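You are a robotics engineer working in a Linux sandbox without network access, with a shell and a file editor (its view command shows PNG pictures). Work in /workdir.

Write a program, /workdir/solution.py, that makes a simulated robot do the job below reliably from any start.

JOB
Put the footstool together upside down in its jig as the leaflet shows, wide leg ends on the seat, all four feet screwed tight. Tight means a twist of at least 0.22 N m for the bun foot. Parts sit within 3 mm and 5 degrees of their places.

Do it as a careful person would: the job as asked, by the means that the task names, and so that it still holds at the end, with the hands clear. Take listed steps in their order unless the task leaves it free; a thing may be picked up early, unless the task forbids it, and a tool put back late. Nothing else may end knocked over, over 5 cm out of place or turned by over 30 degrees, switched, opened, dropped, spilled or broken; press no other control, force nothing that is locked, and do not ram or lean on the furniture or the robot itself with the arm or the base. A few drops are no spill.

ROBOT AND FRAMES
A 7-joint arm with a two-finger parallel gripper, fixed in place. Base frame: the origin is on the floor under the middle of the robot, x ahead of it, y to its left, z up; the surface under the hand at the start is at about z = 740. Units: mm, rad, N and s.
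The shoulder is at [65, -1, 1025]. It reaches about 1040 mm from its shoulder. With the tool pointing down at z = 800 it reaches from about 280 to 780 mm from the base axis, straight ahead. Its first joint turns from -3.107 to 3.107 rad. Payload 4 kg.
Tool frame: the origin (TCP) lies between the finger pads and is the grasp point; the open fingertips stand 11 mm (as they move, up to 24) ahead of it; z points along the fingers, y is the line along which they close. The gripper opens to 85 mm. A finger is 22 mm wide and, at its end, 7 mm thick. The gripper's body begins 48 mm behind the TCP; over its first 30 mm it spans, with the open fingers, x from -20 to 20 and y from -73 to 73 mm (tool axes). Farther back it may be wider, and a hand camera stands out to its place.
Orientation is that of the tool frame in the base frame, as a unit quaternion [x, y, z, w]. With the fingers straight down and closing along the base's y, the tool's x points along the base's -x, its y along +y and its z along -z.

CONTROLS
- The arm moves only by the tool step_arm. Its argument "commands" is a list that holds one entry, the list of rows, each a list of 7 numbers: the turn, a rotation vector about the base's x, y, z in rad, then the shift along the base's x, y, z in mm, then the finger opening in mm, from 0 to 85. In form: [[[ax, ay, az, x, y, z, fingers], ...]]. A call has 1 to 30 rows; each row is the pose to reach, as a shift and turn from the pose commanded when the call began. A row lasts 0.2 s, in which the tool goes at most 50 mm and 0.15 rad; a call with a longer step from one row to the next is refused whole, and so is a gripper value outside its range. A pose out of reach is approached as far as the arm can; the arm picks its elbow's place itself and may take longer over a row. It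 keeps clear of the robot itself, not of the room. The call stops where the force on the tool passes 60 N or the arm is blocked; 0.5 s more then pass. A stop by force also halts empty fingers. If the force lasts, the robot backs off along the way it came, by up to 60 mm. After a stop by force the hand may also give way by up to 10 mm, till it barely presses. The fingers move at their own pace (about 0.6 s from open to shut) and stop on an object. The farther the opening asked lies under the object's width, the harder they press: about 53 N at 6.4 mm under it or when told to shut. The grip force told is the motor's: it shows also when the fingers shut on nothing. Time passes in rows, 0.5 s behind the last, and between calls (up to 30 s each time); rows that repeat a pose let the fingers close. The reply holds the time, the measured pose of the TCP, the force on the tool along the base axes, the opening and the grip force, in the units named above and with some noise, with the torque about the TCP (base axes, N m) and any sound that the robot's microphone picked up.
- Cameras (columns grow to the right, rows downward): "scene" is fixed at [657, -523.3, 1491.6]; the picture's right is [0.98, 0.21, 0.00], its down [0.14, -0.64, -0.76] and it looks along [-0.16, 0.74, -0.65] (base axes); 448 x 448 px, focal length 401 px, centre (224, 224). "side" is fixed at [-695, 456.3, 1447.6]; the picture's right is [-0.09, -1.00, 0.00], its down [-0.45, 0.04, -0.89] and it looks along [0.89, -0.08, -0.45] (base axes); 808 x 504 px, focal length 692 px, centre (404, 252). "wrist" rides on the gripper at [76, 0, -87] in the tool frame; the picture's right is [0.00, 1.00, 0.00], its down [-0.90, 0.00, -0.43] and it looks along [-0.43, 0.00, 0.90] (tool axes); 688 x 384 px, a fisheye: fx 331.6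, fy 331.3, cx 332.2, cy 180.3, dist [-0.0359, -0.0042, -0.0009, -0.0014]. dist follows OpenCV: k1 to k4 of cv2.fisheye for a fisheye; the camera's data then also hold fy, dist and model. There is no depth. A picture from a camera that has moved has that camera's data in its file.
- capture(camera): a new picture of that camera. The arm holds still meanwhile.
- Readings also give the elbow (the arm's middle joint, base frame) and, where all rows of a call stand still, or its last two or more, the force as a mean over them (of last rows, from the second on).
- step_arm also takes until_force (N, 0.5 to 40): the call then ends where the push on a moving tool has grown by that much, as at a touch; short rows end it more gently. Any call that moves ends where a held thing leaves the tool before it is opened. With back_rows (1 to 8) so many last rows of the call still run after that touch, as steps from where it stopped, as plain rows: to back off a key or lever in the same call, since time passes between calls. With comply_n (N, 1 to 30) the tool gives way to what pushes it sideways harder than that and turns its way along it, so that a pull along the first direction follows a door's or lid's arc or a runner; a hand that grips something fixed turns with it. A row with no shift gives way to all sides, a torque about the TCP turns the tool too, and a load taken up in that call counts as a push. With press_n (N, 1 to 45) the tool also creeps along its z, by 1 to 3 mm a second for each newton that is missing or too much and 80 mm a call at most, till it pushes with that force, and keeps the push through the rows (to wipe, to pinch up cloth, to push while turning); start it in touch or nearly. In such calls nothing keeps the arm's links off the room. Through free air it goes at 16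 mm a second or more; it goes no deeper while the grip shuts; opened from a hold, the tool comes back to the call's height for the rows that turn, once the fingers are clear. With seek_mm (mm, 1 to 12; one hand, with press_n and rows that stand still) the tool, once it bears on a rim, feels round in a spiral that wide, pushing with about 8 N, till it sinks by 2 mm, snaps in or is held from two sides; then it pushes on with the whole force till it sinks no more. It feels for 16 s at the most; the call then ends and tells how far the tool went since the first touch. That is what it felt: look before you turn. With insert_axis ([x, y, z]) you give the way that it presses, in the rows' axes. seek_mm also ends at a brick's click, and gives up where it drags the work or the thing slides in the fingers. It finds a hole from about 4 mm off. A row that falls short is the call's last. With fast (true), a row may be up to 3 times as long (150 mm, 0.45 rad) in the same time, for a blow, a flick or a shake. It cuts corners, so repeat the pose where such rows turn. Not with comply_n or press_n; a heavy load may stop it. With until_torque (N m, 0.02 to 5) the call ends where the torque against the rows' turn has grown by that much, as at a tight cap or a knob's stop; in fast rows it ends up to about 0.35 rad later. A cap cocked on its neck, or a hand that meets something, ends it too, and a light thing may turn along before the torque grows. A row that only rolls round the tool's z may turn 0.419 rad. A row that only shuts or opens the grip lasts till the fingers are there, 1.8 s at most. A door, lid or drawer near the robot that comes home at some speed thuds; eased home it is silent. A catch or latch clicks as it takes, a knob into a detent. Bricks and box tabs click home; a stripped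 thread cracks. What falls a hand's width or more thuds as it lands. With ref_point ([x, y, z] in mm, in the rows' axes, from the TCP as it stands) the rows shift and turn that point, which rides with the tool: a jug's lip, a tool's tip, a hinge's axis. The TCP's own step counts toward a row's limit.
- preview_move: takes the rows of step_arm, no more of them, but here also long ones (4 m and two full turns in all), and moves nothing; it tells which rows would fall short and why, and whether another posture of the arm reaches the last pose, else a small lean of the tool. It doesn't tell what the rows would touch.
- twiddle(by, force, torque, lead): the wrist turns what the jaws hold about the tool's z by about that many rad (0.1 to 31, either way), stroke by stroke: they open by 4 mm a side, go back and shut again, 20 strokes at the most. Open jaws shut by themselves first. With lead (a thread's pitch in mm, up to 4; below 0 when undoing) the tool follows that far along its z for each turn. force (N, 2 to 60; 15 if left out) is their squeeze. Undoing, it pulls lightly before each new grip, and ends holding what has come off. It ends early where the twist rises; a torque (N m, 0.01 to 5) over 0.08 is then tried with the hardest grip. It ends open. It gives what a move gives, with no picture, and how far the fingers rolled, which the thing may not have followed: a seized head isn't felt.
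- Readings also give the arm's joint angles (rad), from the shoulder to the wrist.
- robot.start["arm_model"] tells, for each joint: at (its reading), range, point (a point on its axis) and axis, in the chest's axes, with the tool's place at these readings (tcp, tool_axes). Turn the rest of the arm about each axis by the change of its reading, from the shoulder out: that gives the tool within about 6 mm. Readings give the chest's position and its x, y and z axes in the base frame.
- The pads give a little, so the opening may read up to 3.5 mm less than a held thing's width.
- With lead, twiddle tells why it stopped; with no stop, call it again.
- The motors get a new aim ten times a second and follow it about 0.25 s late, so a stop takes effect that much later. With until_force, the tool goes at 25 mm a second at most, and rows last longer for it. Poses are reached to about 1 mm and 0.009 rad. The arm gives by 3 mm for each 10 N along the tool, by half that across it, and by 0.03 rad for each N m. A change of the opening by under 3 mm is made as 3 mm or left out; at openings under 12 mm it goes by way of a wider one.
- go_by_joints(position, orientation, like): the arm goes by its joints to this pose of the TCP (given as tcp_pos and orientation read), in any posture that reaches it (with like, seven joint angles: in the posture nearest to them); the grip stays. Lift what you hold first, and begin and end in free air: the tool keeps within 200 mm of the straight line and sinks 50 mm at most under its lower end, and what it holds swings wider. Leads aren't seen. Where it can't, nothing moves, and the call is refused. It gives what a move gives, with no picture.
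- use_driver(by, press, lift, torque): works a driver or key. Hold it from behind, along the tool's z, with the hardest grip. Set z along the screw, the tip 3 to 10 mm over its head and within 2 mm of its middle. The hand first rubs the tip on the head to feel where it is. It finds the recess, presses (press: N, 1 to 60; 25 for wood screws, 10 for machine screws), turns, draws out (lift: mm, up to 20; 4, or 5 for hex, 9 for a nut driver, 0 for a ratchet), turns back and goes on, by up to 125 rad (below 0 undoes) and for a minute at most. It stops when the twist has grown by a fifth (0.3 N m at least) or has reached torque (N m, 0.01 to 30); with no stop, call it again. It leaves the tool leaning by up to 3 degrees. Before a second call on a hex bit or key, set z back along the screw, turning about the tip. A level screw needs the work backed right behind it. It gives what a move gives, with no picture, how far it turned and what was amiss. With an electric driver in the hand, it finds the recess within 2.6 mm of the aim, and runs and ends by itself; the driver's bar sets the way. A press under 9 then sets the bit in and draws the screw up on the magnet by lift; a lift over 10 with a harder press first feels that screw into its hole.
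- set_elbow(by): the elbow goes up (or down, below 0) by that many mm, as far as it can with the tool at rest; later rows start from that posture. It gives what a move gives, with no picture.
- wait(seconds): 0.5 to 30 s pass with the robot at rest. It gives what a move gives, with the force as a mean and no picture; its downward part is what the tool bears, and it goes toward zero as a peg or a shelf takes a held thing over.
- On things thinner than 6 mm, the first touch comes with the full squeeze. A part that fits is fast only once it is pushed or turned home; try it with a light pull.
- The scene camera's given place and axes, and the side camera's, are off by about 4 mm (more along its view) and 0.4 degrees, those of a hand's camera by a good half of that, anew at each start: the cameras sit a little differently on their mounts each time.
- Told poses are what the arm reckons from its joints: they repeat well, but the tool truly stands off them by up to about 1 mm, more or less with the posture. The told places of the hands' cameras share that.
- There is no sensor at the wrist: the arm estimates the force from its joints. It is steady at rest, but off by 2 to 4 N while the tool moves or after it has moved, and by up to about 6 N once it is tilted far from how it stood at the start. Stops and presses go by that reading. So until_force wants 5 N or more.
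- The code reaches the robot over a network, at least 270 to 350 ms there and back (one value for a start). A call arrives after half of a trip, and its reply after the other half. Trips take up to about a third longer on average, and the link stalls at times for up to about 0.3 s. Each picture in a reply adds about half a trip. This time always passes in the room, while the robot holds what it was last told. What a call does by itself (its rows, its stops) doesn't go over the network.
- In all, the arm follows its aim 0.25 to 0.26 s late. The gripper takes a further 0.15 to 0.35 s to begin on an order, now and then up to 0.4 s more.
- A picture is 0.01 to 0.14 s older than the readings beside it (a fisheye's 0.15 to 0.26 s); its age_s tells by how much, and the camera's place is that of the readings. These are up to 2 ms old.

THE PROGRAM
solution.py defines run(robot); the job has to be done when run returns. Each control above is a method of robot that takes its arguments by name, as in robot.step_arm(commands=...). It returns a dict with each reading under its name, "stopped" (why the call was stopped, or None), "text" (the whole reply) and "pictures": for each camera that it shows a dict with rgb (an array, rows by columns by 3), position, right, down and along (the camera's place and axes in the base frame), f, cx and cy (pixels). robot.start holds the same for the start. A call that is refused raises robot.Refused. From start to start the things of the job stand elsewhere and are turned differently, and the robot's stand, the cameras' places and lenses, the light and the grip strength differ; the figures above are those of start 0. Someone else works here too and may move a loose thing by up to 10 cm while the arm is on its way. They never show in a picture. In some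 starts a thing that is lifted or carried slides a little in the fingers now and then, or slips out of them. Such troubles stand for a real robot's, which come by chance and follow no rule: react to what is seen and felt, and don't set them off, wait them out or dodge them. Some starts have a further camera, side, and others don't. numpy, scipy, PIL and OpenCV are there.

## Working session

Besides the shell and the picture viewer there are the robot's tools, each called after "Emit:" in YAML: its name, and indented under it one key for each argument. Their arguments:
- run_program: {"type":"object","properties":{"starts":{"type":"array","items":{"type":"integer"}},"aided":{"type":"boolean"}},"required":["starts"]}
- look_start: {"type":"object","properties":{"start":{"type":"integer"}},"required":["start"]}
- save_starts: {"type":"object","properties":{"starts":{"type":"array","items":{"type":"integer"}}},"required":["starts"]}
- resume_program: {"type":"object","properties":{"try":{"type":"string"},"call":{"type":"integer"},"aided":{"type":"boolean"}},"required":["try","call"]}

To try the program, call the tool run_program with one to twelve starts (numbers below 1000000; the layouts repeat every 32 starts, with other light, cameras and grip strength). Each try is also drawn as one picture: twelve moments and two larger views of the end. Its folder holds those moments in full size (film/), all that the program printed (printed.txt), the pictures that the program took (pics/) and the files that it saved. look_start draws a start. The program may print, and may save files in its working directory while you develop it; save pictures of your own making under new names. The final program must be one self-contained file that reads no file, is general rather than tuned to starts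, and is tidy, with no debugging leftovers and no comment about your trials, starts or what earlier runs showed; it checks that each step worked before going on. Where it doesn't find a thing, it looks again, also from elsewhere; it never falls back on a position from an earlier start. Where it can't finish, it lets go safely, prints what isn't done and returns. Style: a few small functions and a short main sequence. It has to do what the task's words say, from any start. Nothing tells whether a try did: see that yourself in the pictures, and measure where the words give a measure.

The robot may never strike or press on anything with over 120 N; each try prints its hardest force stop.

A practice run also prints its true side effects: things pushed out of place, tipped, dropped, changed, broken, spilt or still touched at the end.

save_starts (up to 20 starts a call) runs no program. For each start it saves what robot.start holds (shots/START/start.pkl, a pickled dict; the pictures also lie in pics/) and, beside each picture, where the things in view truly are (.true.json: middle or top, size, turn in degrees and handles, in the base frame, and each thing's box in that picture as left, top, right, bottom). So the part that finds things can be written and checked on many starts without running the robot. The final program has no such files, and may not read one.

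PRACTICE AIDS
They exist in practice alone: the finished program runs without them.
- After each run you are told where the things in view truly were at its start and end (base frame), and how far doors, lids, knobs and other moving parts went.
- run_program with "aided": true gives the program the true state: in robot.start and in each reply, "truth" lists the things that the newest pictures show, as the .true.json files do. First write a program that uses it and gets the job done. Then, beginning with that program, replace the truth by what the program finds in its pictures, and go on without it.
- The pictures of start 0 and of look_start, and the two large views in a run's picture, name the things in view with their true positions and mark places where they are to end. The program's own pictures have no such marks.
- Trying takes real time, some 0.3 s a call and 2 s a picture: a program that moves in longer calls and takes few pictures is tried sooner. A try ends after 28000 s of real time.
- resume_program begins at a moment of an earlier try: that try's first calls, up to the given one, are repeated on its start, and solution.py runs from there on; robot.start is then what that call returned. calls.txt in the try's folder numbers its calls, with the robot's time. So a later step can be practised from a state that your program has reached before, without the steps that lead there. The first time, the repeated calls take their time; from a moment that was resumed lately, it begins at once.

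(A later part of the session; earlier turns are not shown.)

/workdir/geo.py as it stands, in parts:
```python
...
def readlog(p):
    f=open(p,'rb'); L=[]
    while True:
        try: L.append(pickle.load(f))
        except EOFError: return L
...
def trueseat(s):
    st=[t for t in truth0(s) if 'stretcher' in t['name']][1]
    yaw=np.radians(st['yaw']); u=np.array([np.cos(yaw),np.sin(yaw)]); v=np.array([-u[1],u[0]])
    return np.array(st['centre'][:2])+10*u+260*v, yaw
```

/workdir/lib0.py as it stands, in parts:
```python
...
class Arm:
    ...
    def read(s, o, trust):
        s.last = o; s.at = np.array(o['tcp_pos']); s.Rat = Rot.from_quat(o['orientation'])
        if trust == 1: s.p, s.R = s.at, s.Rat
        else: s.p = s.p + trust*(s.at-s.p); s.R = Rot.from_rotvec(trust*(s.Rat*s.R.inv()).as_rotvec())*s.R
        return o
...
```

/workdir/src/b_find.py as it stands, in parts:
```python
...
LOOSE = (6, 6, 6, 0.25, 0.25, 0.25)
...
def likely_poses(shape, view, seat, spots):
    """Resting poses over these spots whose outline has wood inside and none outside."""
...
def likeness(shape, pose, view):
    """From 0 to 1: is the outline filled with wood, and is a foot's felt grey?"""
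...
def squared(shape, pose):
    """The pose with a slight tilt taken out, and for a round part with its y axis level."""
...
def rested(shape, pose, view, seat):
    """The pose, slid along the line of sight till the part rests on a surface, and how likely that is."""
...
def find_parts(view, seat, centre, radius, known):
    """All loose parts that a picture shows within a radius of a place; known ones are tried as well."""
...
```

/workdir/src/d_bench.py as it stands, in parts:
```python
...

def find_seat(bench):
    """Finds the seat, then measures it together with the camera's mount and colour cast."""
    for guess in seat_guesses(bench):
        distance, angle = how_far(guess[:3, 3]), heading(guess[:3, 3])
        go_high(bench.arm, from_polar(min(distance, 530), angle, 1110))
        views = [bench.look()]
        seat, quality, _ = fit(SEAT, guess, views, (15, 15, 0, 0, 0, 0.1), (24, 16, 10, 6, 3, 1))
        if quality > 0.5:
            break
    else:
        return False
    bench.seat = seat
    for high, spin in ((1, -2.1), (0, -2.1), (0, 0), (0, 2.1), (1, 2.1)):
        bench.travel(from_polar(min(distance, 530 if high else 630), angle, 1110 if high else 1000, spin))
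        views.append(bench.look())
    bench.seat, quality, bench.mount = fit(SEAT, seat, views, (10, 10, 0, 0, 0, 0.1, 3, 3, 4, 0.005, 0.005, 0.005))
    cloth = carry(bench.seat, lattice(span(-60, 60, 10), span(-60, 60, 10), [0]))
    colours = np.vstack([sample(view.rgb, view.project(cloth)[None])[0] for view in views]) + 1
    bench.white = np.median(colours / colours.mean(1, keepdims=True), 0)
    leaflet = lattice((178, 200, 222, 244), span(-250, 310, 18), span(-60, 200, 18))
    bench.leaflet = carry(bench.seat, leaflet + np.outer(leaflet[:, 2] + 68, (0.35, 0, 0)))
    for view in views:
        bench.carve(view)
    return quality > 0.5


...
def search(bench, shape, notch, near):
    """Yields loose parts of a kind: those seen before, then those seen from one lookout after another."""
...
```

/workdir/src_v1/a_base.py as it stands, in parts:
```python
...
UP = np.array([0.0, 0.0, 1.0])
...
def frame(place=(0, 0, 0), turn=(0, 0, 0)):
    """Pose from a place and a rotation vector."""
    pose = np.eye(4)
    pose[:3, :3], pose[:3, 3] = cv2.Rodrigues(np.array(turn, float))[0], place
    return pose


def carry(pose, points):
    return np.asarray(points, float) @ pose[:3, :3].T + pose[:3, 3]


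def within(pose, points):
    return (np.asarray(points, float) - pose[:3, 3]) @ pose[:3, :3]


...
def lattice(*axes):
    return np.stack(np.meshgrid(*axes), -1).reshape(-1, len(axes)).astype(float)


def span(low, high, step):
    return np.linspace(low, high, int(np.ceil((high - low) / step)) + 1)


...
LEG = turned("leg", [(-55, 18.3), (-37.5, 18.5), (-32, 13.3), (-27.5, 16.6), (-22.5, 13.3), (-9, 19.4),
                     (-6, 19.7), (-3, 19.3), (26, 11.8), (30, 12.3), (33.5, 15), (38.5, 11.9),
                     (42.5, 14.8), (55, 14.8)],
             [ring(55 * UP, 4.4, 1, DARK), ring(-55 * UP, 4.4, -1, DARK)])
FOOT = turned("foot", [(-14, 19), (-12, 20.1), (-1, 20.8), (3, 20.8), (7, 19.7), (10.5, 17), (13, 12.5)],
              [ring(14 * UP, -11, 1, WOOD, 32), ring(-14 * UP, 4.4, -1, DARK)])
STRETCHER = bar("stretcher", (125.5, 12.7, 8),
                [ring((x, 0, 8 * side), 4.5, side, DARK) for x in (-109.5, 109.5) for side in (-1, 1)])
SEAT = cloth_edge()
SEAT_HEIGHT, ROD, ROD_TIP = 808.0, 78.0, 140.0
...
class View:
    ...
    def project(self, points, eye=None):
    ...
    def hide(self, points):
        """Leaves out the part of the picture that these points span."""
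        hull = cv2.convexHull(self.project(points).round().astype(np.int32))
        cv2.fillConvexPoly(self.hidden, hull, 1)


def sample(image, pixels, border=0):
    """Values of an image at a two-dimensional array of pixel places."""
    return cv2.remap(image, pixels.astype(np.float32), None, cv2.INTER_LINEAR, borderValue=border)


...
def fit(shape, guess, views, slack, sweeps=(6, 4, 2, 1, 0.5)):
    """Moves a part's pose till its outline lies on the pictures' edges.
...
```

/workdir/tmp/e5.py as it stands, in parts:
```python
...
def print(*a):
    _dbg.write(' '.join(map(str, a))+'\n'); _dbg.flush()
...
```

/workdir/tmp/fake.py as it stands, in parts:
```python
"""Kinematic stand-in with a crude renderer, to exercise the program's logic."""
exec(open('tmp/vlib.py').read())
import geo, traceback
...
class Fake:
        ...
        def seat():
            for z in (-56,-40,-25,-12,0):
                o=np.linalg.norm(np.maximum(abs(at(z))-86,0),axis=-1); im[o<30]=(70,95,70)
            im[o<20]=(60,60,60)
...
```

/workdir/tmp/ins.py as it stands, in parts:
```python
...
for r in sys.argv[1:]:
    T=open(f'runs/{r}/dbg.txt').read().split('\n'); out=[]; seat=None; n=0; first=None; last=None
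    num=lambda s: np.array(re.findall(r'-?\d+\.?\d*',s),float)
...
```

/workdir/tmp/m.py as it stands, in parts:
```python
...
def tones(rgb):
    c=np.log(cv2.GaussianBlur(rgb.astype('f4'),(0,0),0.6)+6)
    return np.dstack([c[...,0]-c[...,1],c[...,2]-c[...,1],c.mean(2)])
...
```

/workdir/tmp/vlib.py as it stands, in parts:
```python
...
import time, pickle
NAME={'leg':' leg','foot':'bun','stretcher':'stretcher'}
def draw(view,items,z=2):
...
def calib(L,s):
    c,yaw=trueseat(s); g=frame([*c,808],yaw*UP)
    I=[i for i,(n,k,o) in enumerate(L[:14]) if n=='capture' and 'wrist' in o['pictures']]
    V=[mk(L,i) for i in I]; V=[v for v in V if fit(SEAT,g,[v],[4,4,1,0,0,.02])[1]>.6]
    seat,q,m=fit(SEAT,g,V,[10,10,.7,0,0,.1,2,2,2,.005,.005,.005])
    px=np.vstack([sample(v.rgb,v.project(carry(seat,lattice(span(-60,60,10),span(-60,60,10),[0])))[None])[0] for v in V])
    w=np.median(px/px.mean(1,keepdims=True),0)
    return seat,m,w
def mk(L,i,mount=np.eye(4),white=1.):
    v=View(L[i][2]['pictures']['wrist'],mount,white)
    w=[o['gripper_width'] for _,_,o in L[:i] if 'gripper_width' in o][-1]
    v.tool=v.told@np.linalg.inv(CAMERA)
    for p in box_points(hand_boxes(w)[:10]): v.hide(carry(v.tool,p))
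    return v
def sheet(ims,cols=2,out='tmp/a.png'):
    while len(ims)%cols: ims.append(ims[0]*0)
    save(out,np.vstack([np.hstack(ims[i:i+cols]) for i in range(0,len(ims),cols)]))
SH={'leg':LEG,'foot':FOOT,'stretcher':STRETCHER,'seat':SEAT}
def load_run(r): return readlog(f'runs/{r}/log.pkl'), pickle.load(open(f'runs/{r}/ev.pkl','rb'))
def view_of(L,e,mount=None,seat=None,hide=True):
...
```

View /workdir/runs/012_start17/film.png

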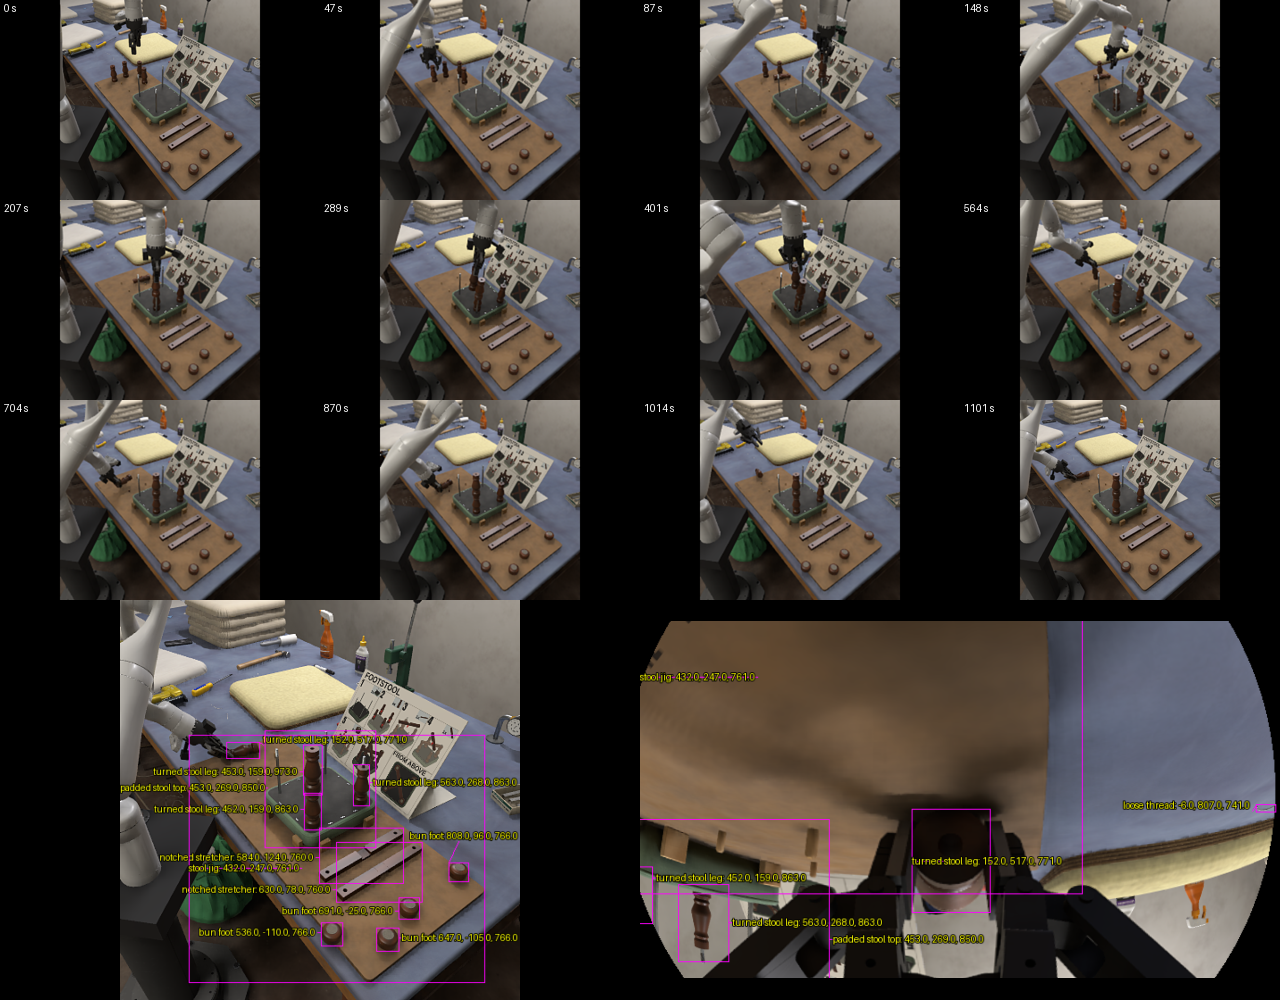

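```bash
cd /workdir && export OMP_NUM_THREADS=1; cat > tmp/dlib.py <<'E'
exec(open('tmp/vlib.py').read())
import re
RODS=lattice((ROD,-ROD),(-ROD,ROD))
GOALS=[(LEG,frame((*r,55))) for r in RODS]+[(STRETCHER,frame(118*UP,a*UP)) for a in (-np.pi/4,np.pi/4)]+[(FOOT,frame((*r,145))) for r in RODS]
class Run:
    def __init__(s,r):
        s.r=r; s.L=L=readlog(f'runs/{r}/log.pkl'); c,yaw=trueseat(int(r.split('start')[1])%32); g=frame([*c,808],yaw*UP)
        s.lines=open(f'runs/{r}/dbg.txt').read().split('\n'); n0=int([l for l in s.lines if 'find_seat' in l][0][1:].split()[0])
        V=[mk(L,i) for i in range(n0+1) if L[i][0]=='capture' and 'wrist' in L[i][2]['pictures']]
        s.seat,_,s.mount=fit(SEAT,g,V,(10,10,0,0,0,.1,3,3,4,.005,.005,.005))
        px=np.vstack([sample(v.rgb,v.project(carry(s.seat,lattice(span(-60,60,10),span(-60,60,10),[0])))[None])[0] for v in V])+1
        s.white=np.median(px/px.mean(1,keepdims=True),0)
        s.inst=[(int(l[1:].split()[0]),'True' in l) for l in s.lines if '] install ' in l]
        s.finds=[int(l[1:].split()[0]) for l in s.lines if '] find_parts' in l]
    def placed(s,n): return [g for g,(k,ok) in zip(GOALS,s.inst) if k<=n and ok]
    def view(s,n):
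        v=mk(s.L,n,s.mount,s.white)
        for sh,g in s.placed(n): v.hide(carry(s.seat@g,sh.bulk))
        return v
    def truth(s,n):
        out=[]
        for t in s.L[n][2].get('truth',[]):
            sh=LEG if ' leg' in t['name'] else FOOT if 'bun' in t['name'] else STRETCHER if 'stretcher' in t['name'] else None
            if sh and not any(sh is a and np.linalg.norm((s.seat@g)[:3,3]-t['centre'])<8 for a,g in s.placed(n)): out.append((sh,np.array(t['centre']),t['tilt'],t['yaw']))
        return out
    def centre(s,v):
        tool=v.tool; d=tool[:3,:3]@[-np.sin(.3),0,np.cos(.3)]; e=v.eye[:3,3]; return e+d*(752-e[2])/d[2]
E
cat > tmp/land.py <<'E'
import re,sys
for r in sys.argv[1:]:
    T=open(f'runs/{r}/dbg.txt').read().split('\n'); print('==',r)
    for i,l in enumerate(T):
        if ' DROP ' in l:
            tr=[x for x in T[i:i+16] if 'TRUTH after' in x]
            print(l.split('] ',1)[0]+']',l.split('DROP')[1].replace(' row','').strip(),'=>',' | '.join(re.sub(r'.*after drop \w+ ','',x).replace('yaw','y').replace('tilt','t') for x in tr if not re.search(r'\[ *-?7[6-9]\. +-?7[6-9]\. +(55|145)\.\]',x)))
E
python tmp/land.py 012_start{3,5,8,11,15,17} | sed 's/\. / /g; s/\.\]/]/g; s/\.0//g; s/  */ /g' | cut -c1-220
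```

```text
== 012_start3
[24 t52] leg 8 of 17 at [ 40 168 218] => [ 21 219 -37] t 94 y -129 | [104 305 -1] t 0 y -133 | [-138 285 -1] t 0 y 153 | [ 87 246 -1] t 0 y -141
[59 t117] leg 2 of 19 at [104 306 130] => [ 21 219 -37] t 94 y -129 | [176 330 -44] t 100 y 128 | [-138 285 -1] t 0 y 153
[107 t213] leg 8 of 16 at [-46 234 218] => [177 331 -44] t 100 y 128 | [ 61 165 -37] t 94 y 102
[173 t344] leg 22 of 31 at [ 64 296 158] => [ 84 263 -37] t 94 y -87
[225 t450] stretcher 12 of 15 at [ 0 -0 190] => [ -0 -1 118] t 0 y 0 | [ -9 -261 -48] t 180 y 45
[245 t489] stretcher 1 of 37 at [ -10 -261 40] => [ -0 -1 118] t 0 y 0 | [ -11 -259 -48] t 180 y 46
[289 t570] foot 8 of 14 at [ -5 -189 177] => [ 32 -150 -42] t 0 y -161 | [ -52 -466 -54] t 0 y 179 | [ -11 -335 -42] t 0 y -86 | [ 27 -435 -42] t 0 y 149
[331 t642] foot 10 of 14 at [ -59 -115 178] => [ -52 -469 -54] t 0 y -180 | [ -37 -408 -35] t 90 y -59 | [ 26 -434 -42] t 0 y 149
[379 t730] foot 20 of 23 at [ 78 78 207] => [-37 215 -42] t 180 y 63 | [ -37 -408 -35] t 90 y -59
[457 t873] foot 4 of 19 at [ -43 -407 121] => [ -7 -414 -42] t 0 y -81
== 012_start5
[24 t51] leg 2 of 19 at [-101 302 131] => [-109 238 -1] t 0 y -122 | [108 256 -1] t 0 y 161 | [-100 306 -1] t 0 y -163 | [137 337 -1] t 0 y 110
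[60 t115] leg 6 of 16 at [-94 202 219] => [ 27 212 -37] t 94 y -90 | [107 256 -1] t 0 y 161 | [137 337 -1] t 0 y 111
[96 t181] leg 3 of 14 at [ 87 319 174] => [ 20 209 -36] t 89 y -87 | [ 30 255 -20] t 71 y 45
[161 t307] leg 9 of 25 at [ 6 254 188] => [-80 -79 55] t 0 y 132 | [-27 203 -37] t 94 y -5
[221 t423] stretcher 5 of 15 at [ -13 -193 189] => [ -9 -192 -48] t 0 y 45 | [ -11 -260 -48] t 180 y 45
[258 t486] stretcher 9 of 15 at [ -1 -104 172] => [ -1 0 118] t 0 y 0 | [ -5 -114 48] t 128 y 107
[313 t594] foot 2 of 17 at [-185 -364 91] => [ -98 -373 -42] t 0 y 130 | [-186 -365 -42] t 0 y -134 | [ 19 -335 -42] t 0 y -45 | [ 147 -382 -42] t 0 y -31
[349 t656] foot 7 of 15 at [-137 -285 178] => [ -98 -372 -42] t 0 y 130 | [-118 -248 -42] t 0 y -116 | [ 147 -381 -42] t 0 y -31
[383 t710] foot 13 of 20 at [ 55 -98 197] => [ 31 -90 14] t 180 y 179 | [ 148 -381 -42] t 0 y -31
[460 t855] foot 2 of 22 at [ 126 -368 88] => [-80 -78 145] t 0 y -94 | [ 119 -362 -42] t 0 y -27
== 012_start8
[24 t52] leg 11 of 19 at [ 7 115 219] => [ 70 173 -37] t 94 y -6 | [ 34 239 -1] t 0 y -91 | [-81 376 -1] t 0 y -164 | [128 218 -1] t 0 y -68
[59 t113] leg 3 of 17 at [129 219 175] => [ 71 170 -37] t 94 y -5 | [-83 376 -1] t 0 y -165 | [191 221 -17] t 48 y -19
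[118 t227] leg 8 of 16 at [ -0 286 218] => [ 15 255 -1] t 0 y -158 | [191 223 -17] t 48 y -19
[155 t297] leg 1 of 22 at [187 220 69] => [78 80 55] t 0 y -171 | [190 186 -17] t 48 y 85
[234 t462] stretcher 8 of 14 at [ 1 -93 170] => [ 0 -73 8] t 0 y 14 | [ -6 -259 -48] t 180 y 45
[343 t729] stretcher 12 of 15 at [ 0 -0 171] => [ 0 -73 8] t 0 y 14 | [ 62 -43 18] t 173 y 87
[414 t890] foot 1 of 17 at [-182 -378 44] => [-183 -377 -42] t 0 y -42 | [-107 -333 -42] t 0 y 46 | [ 21 -405 -42] t 0 y 22 | [ 142 -365 -42] t 0 y -169
[450 t951] foot 1 of 16 at [-185 -377 45] => [-187 -375 -42] t 0 y -46 | [ 17 -406 -42] t 0 y 22 | [ 139 -367 -42] t 0 y -169
[501 t1053] foot 2 of 21 at [ 19 -398 78] => [ 79 -74 145] t 0 y 84 | [ 16 -401 -42] t 0 y 25 | [ 143 -364 -42] t 0 y -169
== 012_start11
[57 t101] leg 1 of 18 at [-47 290 86] => [-85 398 -1] t 0 y -159 | [146 324 -1] t 0 y 73 | [-42 291 -1] t 0 y -121 | [ 69 241 -1] t 0 y 92
[94 t167] leg 9 of 17 at [-23 120 219] => [-85 398 -1] t 0 y -159 | [146 325 -1] t 0 y 73 | [-23 71 55] t 0 y -151
[131 t233] leg 13 of 17 at [ 70 120 218] => [ 90 255 -37] t 94 y -148 | [146 324 -1] t 0 y 73
[182 t327] leg 4 of 24 at [-76 397 163] => [-95 373 -37] t 94 y 1
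[240 t448] stretcher 12 of 15 at [ 0 -0 190] => [32 34 8] t 180 y 6 | [ -9 -261 -48] t 180 y 45
[360 t769] stretcher 12 of 18 at [ -1 8 170] => [7 3 8] t 180 y 64 | [ -9 -261 -48] t 180 y 45
[401 t841] foot 9 of 17 at [ -44 -241 178] => [ 36 -132 -35] t 90 y 41 | [ -45 -421 -42] t 0 y 129 | [ -50 -351 -42] t 0 y 10 | [ 137 -405 -42] t 0 y 80
[443 t922] foot 12 of 16 at [ -65 -113 178] => [ 36 -131 -35] t 90 y 41 | [ -50 -233 -35] t 90 y -128 | [ 137 -404 -42] t 0 y 80
== 012_start15
[24 t52] leg 1 of 20 at [-118 379 87] => [ 16 307 -1] t 0 y 123 | [146 257 -1] t 0 y -121 | [-121 464 -44] t 100 y 47 | [ 81 293 -1] t 0 y 75
[61 t118] leg 6 of 17 at [ 85 199 218] => [ 72 161 -1] t 0 y -124 | [-122 465 -44] t 100 y 47 | [ 81 293 -1] t 0 y 75
[98 t182] leg 6 of 10 at [ 78 119 218] => [23 19 19] t 94 y 174 | [-120 465 -44] t 100 y 47
[165 t306] leg 5 of 34 at [-135 450 132] => [-160 470 -44] t 100 y 156 | [-78 -80 55] t 0 y 42
[261 t496] stretcher 3 of 14 at [ -7 -196 129] => [ -6 -198 -48] t 0 y 45 | [ -7 -260 -48] t 180 y 45
[382 t825] stretcher 7 of 15 at [ -9 -177 172] => [ 31 -157 -48] t 0 y 45 | [ 0 -199 -48] t 0 y 40
[493 t1084] foot 1 of 17 at [-183 -306 44] => [-182 -304 -42] t 0 y 16 | [ -21 -344 -42] t 0 y -35 | [-111 -377 -42] t 0 y -162 | [ 50 -389 -42] t 0 y -165
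== 012_start17
[24 t53] leg 7 of 20 at [-32 326 218] => [ 0 385 -1] t 0 y -36 | [ 61 246 -1] t 0 y 138 | [ 73 294 -37] t 94 y -55 | [ 80 331 -1] t 0 y -161
[59 t120] leg 16 of 20 at [-56 -49 218] => [-62 -60 55] t 0 y -98 | [ 72 294 -37] t 94 y -55 | [ 80 331 -1] t 0 y -161
[603 t1011] leg 18 of 27 at [-34 340 162] => [-24 433 -39] t 102 y -141 | [ 82 -76 55] t 0 y 104 | [-74 -75 165] t 0 y 74 | [-74 -75 55] t 0 y -83
```

```bash
cd /workdir && export OMP_NUM_THREADS=1; cat > tmp/v1.py <<'E'
exec(open('tmp/dlib.py').read())
ims=[]; R=None
for a in sys.argv[1:]:
    r,n=a.split(':'); n=int(n); r=r if '_' in r else '012_start'+r
    if R is None or R.r!=r: R=Run(r)
    v=R.view(n); t=time.time(); P=find_parts(v,R.seat,R.centre(v),330,[])
    print(a,f'{time.time()-t:.1f}s',[(p.shape.name,within(R.seat,p.pose[:3,3]).round().tolist(),round(p.pose[2,2],2),round(float(p.quality),2),bool(p.notch)) for p in P],'\n    truth',[(s.name,within(R.seat,c).round().tolist(),t) for s,c,t,y in R.truth(n)])
    ims.append(draw(v,[p[:3] for p in P],1))
sheet(ims)
E
for s in 17 11 15 8; do echo $s; grep -E "find_parts|DROP" runs/012_start$s/dbg.txt | grep -A2 -E "DROP.*(\[-56|\[-23|\[ 78. 119|\[  1. -93|\[ -1.   8|\[  0.  -0)" | cut -c1-200; done
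```

```text
17
[59 t120] DROP leg row 16 of 20 at [-56. -49. 218.]
[72 t138] find_parts [451.63 269.12 808.  ] -> stretcher[628.  80. 760.] up1.00 q0.93; stretcher[582. 125. 760.] up1.00 q0.93 N; leg[294. 526. 771.] up-0.08 q0.65 (6.3s)
[74 t148] find_parts [451.63 269.12 808.  ] -> leg[275. 558. 807.] up1.00 q0.81; leg[294. 527. 771.] up-0.07 q0.75 (2.3s)
11
[94 t167] DROP leg row 9 of 17 at [-23. 120. 219.]
[103 t177] find_parts [487.69 303.84 808.  ] -> stretcher[664. 114. 760.] up1.00 q0.91; stretcher[619. 160. 760.] up1.00 q0.85; leg[421. 338. 863.] up1.00 q0.96 (6.5s)
[105 t185] find_parts [487.69 303.84 808.  ] -> leg[421. 338. 863.] up1.00 q0.97 (1.0s)
--
[240 t448] DROP stretcher row 12 of 15 at [  0.  -0. 190.]
[253 t466] find_parts [486.51 303.28 808.  ] -> stretcher[664. 114. 760.] up1.00 q0.92; stretcher[484. 350. 816.] up1.00 q0.79 (3.8s)
[255 t472] find_parts [486.51 303.28 808.  ] -> stretcher[486. 350. 816.] up1.00 q0.80 (1.3s)
--
[360 t769] DROP stretcher row 12 of 18 at [ -1.   8. 170.]
[373 t788] find_parts [486.51 303.28 808.  ] -> stretcher[664. 114. 760.] up1.00 q0.92; stretcher[488. 310. 816.] up1.00 q0.90 (5.2s)
[375 t795] find_parts [486.51 303.28 808.  ] -> stretcher[488. 309. 816.] up1.00 q0.95 (1.8s)
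15
[98 t182] DROP leg row 6 of 10 at [ 78. 119. 218.]
[111 t199] find_parts [523.25 339.15 808.  ] -> stretcher[699. 150. 760.] up1.00 q0.94; stretcher[653. 195. 760.] up1.00 q0.89; leg[528. 370. 831.] up-0.15 q1.00; foot[748.  80. 766.] up1.00 q0.85 (4.
[113 t207] find_parts [523.25 339.15 808.  ] -> leg[527. 371. 828.] up-0.01 q0.96 (0.6s)
8
[234 t462] DROP stretcher row 8 of 14 at [  1. -93. 170.]
[247 t481] find_parts [487.85 231.62 808.  ] -> stretcher[664.  42. 760.] up1.00 q0.97 (2.2s)
[249 t486] find_parts [487.85 231.62 808.  ] -> stretcher[666.  44. 760.] up1.00 q0.77; foot[785. -43. 766.] up1.00 q0.93; foot[642. -82. 766.] up1.00 q0.80 (1.9s)
--
[343 t729] DROP stretcher row 12 of 15 at [  0.  -0. 171.]
[356 t746] find_parts [487.85 231.62 808.  ] ->  (2.1s)
[358 t751] find_parts [487.85 231.62 808.  ] -> foot[643. -83. 766.] up1.00 q0.95; foot[437. 153. 829.] up-0.07 q0.55 (1.5s)
```

```bash
cd /workdir && export OMP_NUM_THREADS=1; python tmp/v1.py 17:72 8:247 8:356 8:166 5:283 11:103
```

```text
17:72 4.4s [('stretcher', [-9.0, -259.0, -48.0], np.float64(1.0), 0.93, False), ('stretcher', [-9.0, -194.0, -48.0], np.float64(1.0), 0.93, True), ('leg', [78.0, 326.0, -1.0], np.float64(1.0), 0.81, False)] 
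    truth [('leg', [-61.0, -60.0, 55.0], 0), ('leg', [73.0, 294.0, -37.0], 94), ('leg', [80.0, 331.0, -1.0], 0), ('stretcher', [-9.0, -195.0, -48.0], 0), ('stretcher', [-9.0, -261.0, -48.0], 180), ('foot', [-37.0, -376.0, -42.0], 0), ('foot', [-208.0, -326.0, -42.0], 0), ('foot', [-126.0, -401.0, -42.0], 0), ('foot', [130.0, -374.0, -42.0], 0)]
8:247 2.3s [('stretcher', [-9.0, -259.0, -48.0], np.float64(1.0), 0.97, False)] 
    truth [('stretcher', [-0.0, -73.0, 8.0], 0), ('stretcher', [-8.0, -260.0, -48.0], 180), ('foot', [-185.0, -377.0, -42.0], 0), ('foot', [-109.0, -333.0, -42.0], 0), ('foot', [19.0, -405.0, -42.0], 0), ('foot', [140.0, -366.0, -42.0], 0)]
8:356 2.1s [] 
    truth [('stretcher', [-0.0, -73.0, 8.0], 0), ('stretcher', [61.0, -44.0, 18.0], 173), ('foot', [-185.0, -377.0, -42.0], 0), ('foot', [-109.0, -333.0, -42.0], 0), ('foot', [19.0, -405.0, -42.0], 0), ('foot', [140.0, -366.0, -42.0], 0)]
8:166 0.9s [] 
    truth [('leg', [190.0, 186.0, -17.0], 48), ('stretcher', [-8.0, -195.0, -48.0], 0), ('stretcher', [-8.0, -260.0, -48.0], 180), ('foot', [-185.0, -378.0, -42.0], 0), ('foot', [-109.0, -333.0, -42.0], 0), ('foot', [19.0, -405.0, -42.0], 0), ('foot', [140.0, -366.0, -42.0], 0)]
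5:283 3.9s [('foot', [-95.0, -371.0, -42.0], np.float64(1.0), 0.93, False), ('foot', [21.0, -334.0, -42.0], np.float64(1.0), 0.9, False), ('foot', [-185.0, -363.0, -42.0], np.float64(1.0), 0.86, False)] 
    truth [('stretcher', [-4.0, -114.0, 48.0], 128), ('foot', [-98.0, -372.0, -42.0], 0), ('foot', [-186.0, -362.0, -42.0], 0), ('foot', [19.0, -334.0, -42.0], 0), ('foot', [148.0, -381.0, -42.0], 0)]
11:103 5.7s [('stretcher', [-10.0, -259.0, -48.0], np.float64(1.0), 0.91, False), ('stretcher', [-9.0, -194.0, -48.0], np.float64(1.0), 0.85, False), ('leg', [-22.0, 71.0, 55.0], np.float64(1.0), 0.93, False)] 
    truth [('leg', [-85.0, 398.0, -1.0], 0), ('leg', [146.0, 324.0, -1.0], 0), ('leg', [-22.0, 71.0, 55.0], 0), ('stretcher', [-10.0, -196.0, -48.0], 0), ('stretcher', [-10.0, -261.0, -48.0], 180), ('foot', [-168.0, -329.0, -42.0], 0), ('foot', [-45.0, -421.0, -42.0], 0), ('foot', [-50.0, -351.0, -42.0], 0), ('foot', [137.0, -405.0, -42.0], 0)]
```

View /workdir/tmp/a.png

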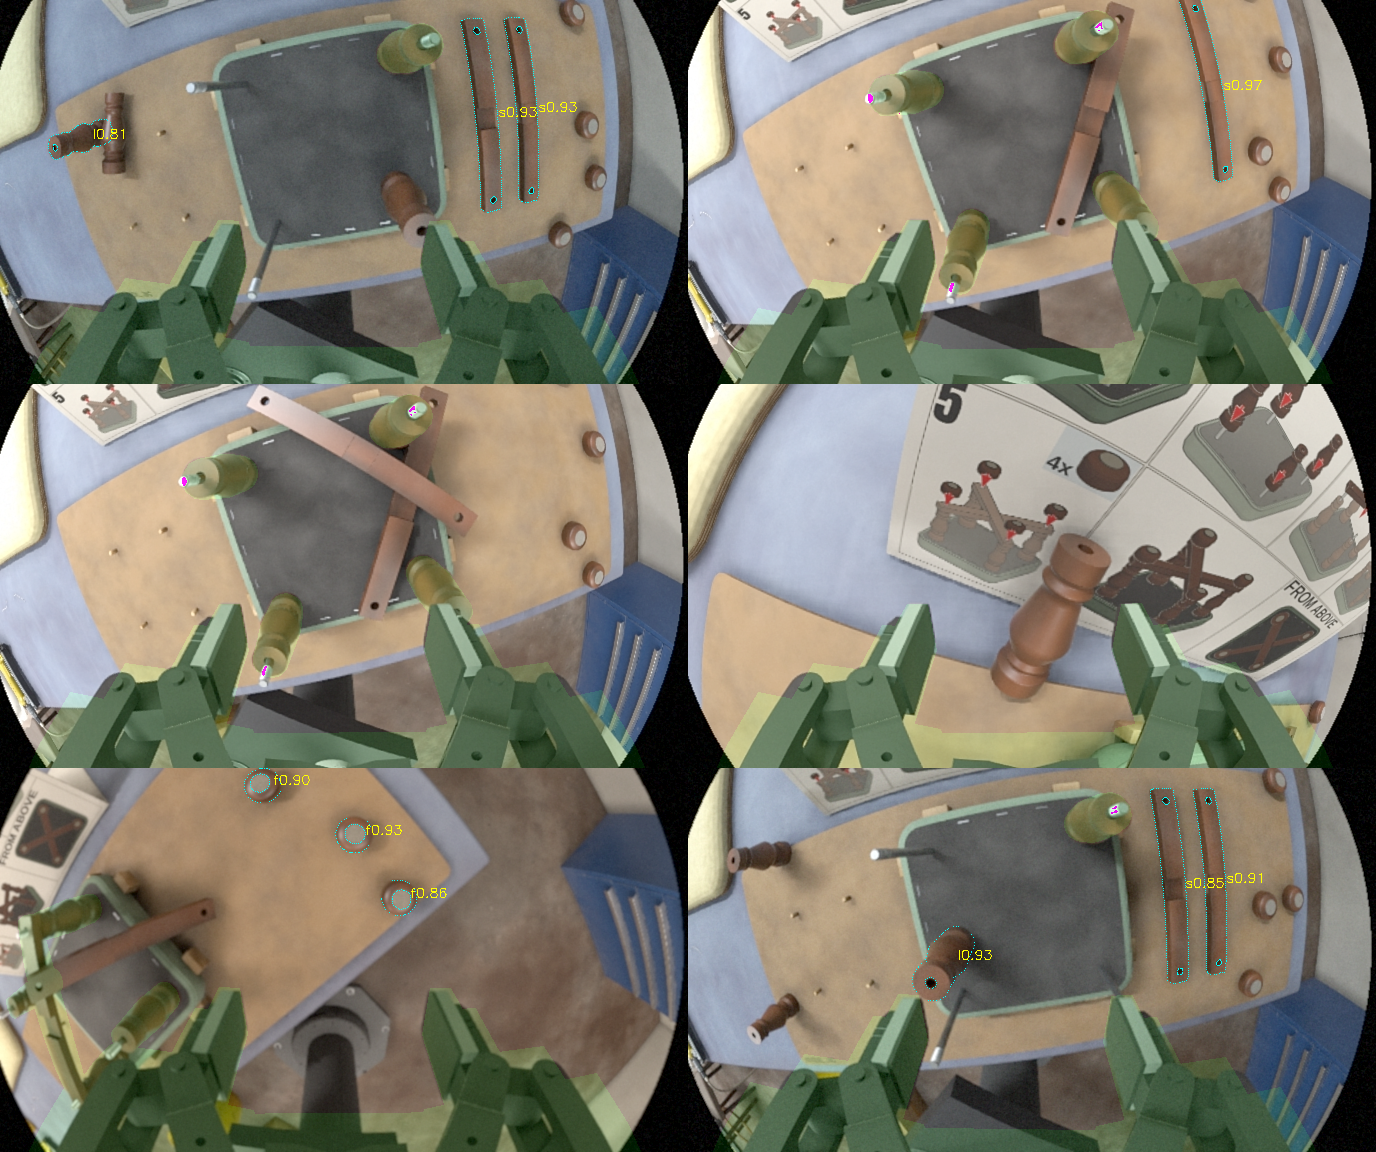

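```bash
cd /workdir && export OMP_NUM_THREADS=1; cat > tmp/v2.py <<'E'
exec(open('tmp/dlib.py').read())
ims=[]; R=None
for a in sys.argv[1:]:
    r,n,k=a.split(':'); n=int(n); r=r if '_' in r else '012_start'+r
    if R is None or R.r!=r: R=Run(r)
    v=R.view(n); sh,c,tilt,yaw=R.truth(n)[int(k)]
    spots=carry(R.seat,lattice(span(-245,400,5),span(-505,600,5),[-56])); spots=spots[np.linalg.norm((spots-c)[:,:2],axis=1)<40]
    LP=likely_poses(sh,v,R.seat,spots); print(a,sh.name,within(R.seat,c).round(),tilt,len(LP))
    for P in LP[:5]:
        p,q,_=fit(sh,P,[v],LOOSE); print('   ',within(R.seat,P[:3,3]).round(),P[2,2].round(2),'->',within(R.seat,p[:3,3]).round(),p[2,2].round(2),round(q,2),'like',round(likeness(sh,p,v),2),'rest',round(rested(sh,squared(sh,p),v,R.seat)[1],2))
    P=frame(c,np.radians(yaw)*UP); p,q,_=fit(sh,P,[v],LOOSE); print('   true',round(q,2),round(likeness(sh,p,v),2))
    ims+=[draw(v,[(sh,P)],1),np.uint8(np.dstack([v.tones[...,0]]*3)*255)]
sheet(ims)
E
python tmp/v2.py 17:72:0 8:247:0 8:356:1
```

```text
17:72:0 leg [-61. -60.  55.] 0 0
   true 0.93 0.97
8:247:0 stretcher [ -0. -73.   8.] 0 0
   true 0.9 0.96
8:356:1 stretcher [ 61. -44.  18.] 173 4
    [ 55. -50.   8.] 1.0 -> [ 61. -44.  18.] 0.99 0.8 like 0.87 rest 0.0
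    [ 50. -50.   8.] 1.0 -> [ 61. -44.  18.] 0.99 0.81 like 0.87 rest 0.0
    [ 80. -25.   8.] 1.0 -> [ 88. -19.  12.] 0.99 0.47 like 0.8 rest 0.0
    [ 80. -25.   8.] 1.0 -> [ 86. -21.  12.] 0.99 0.48 like 0.81 rest 0.0
   true 0.8 0.86
```

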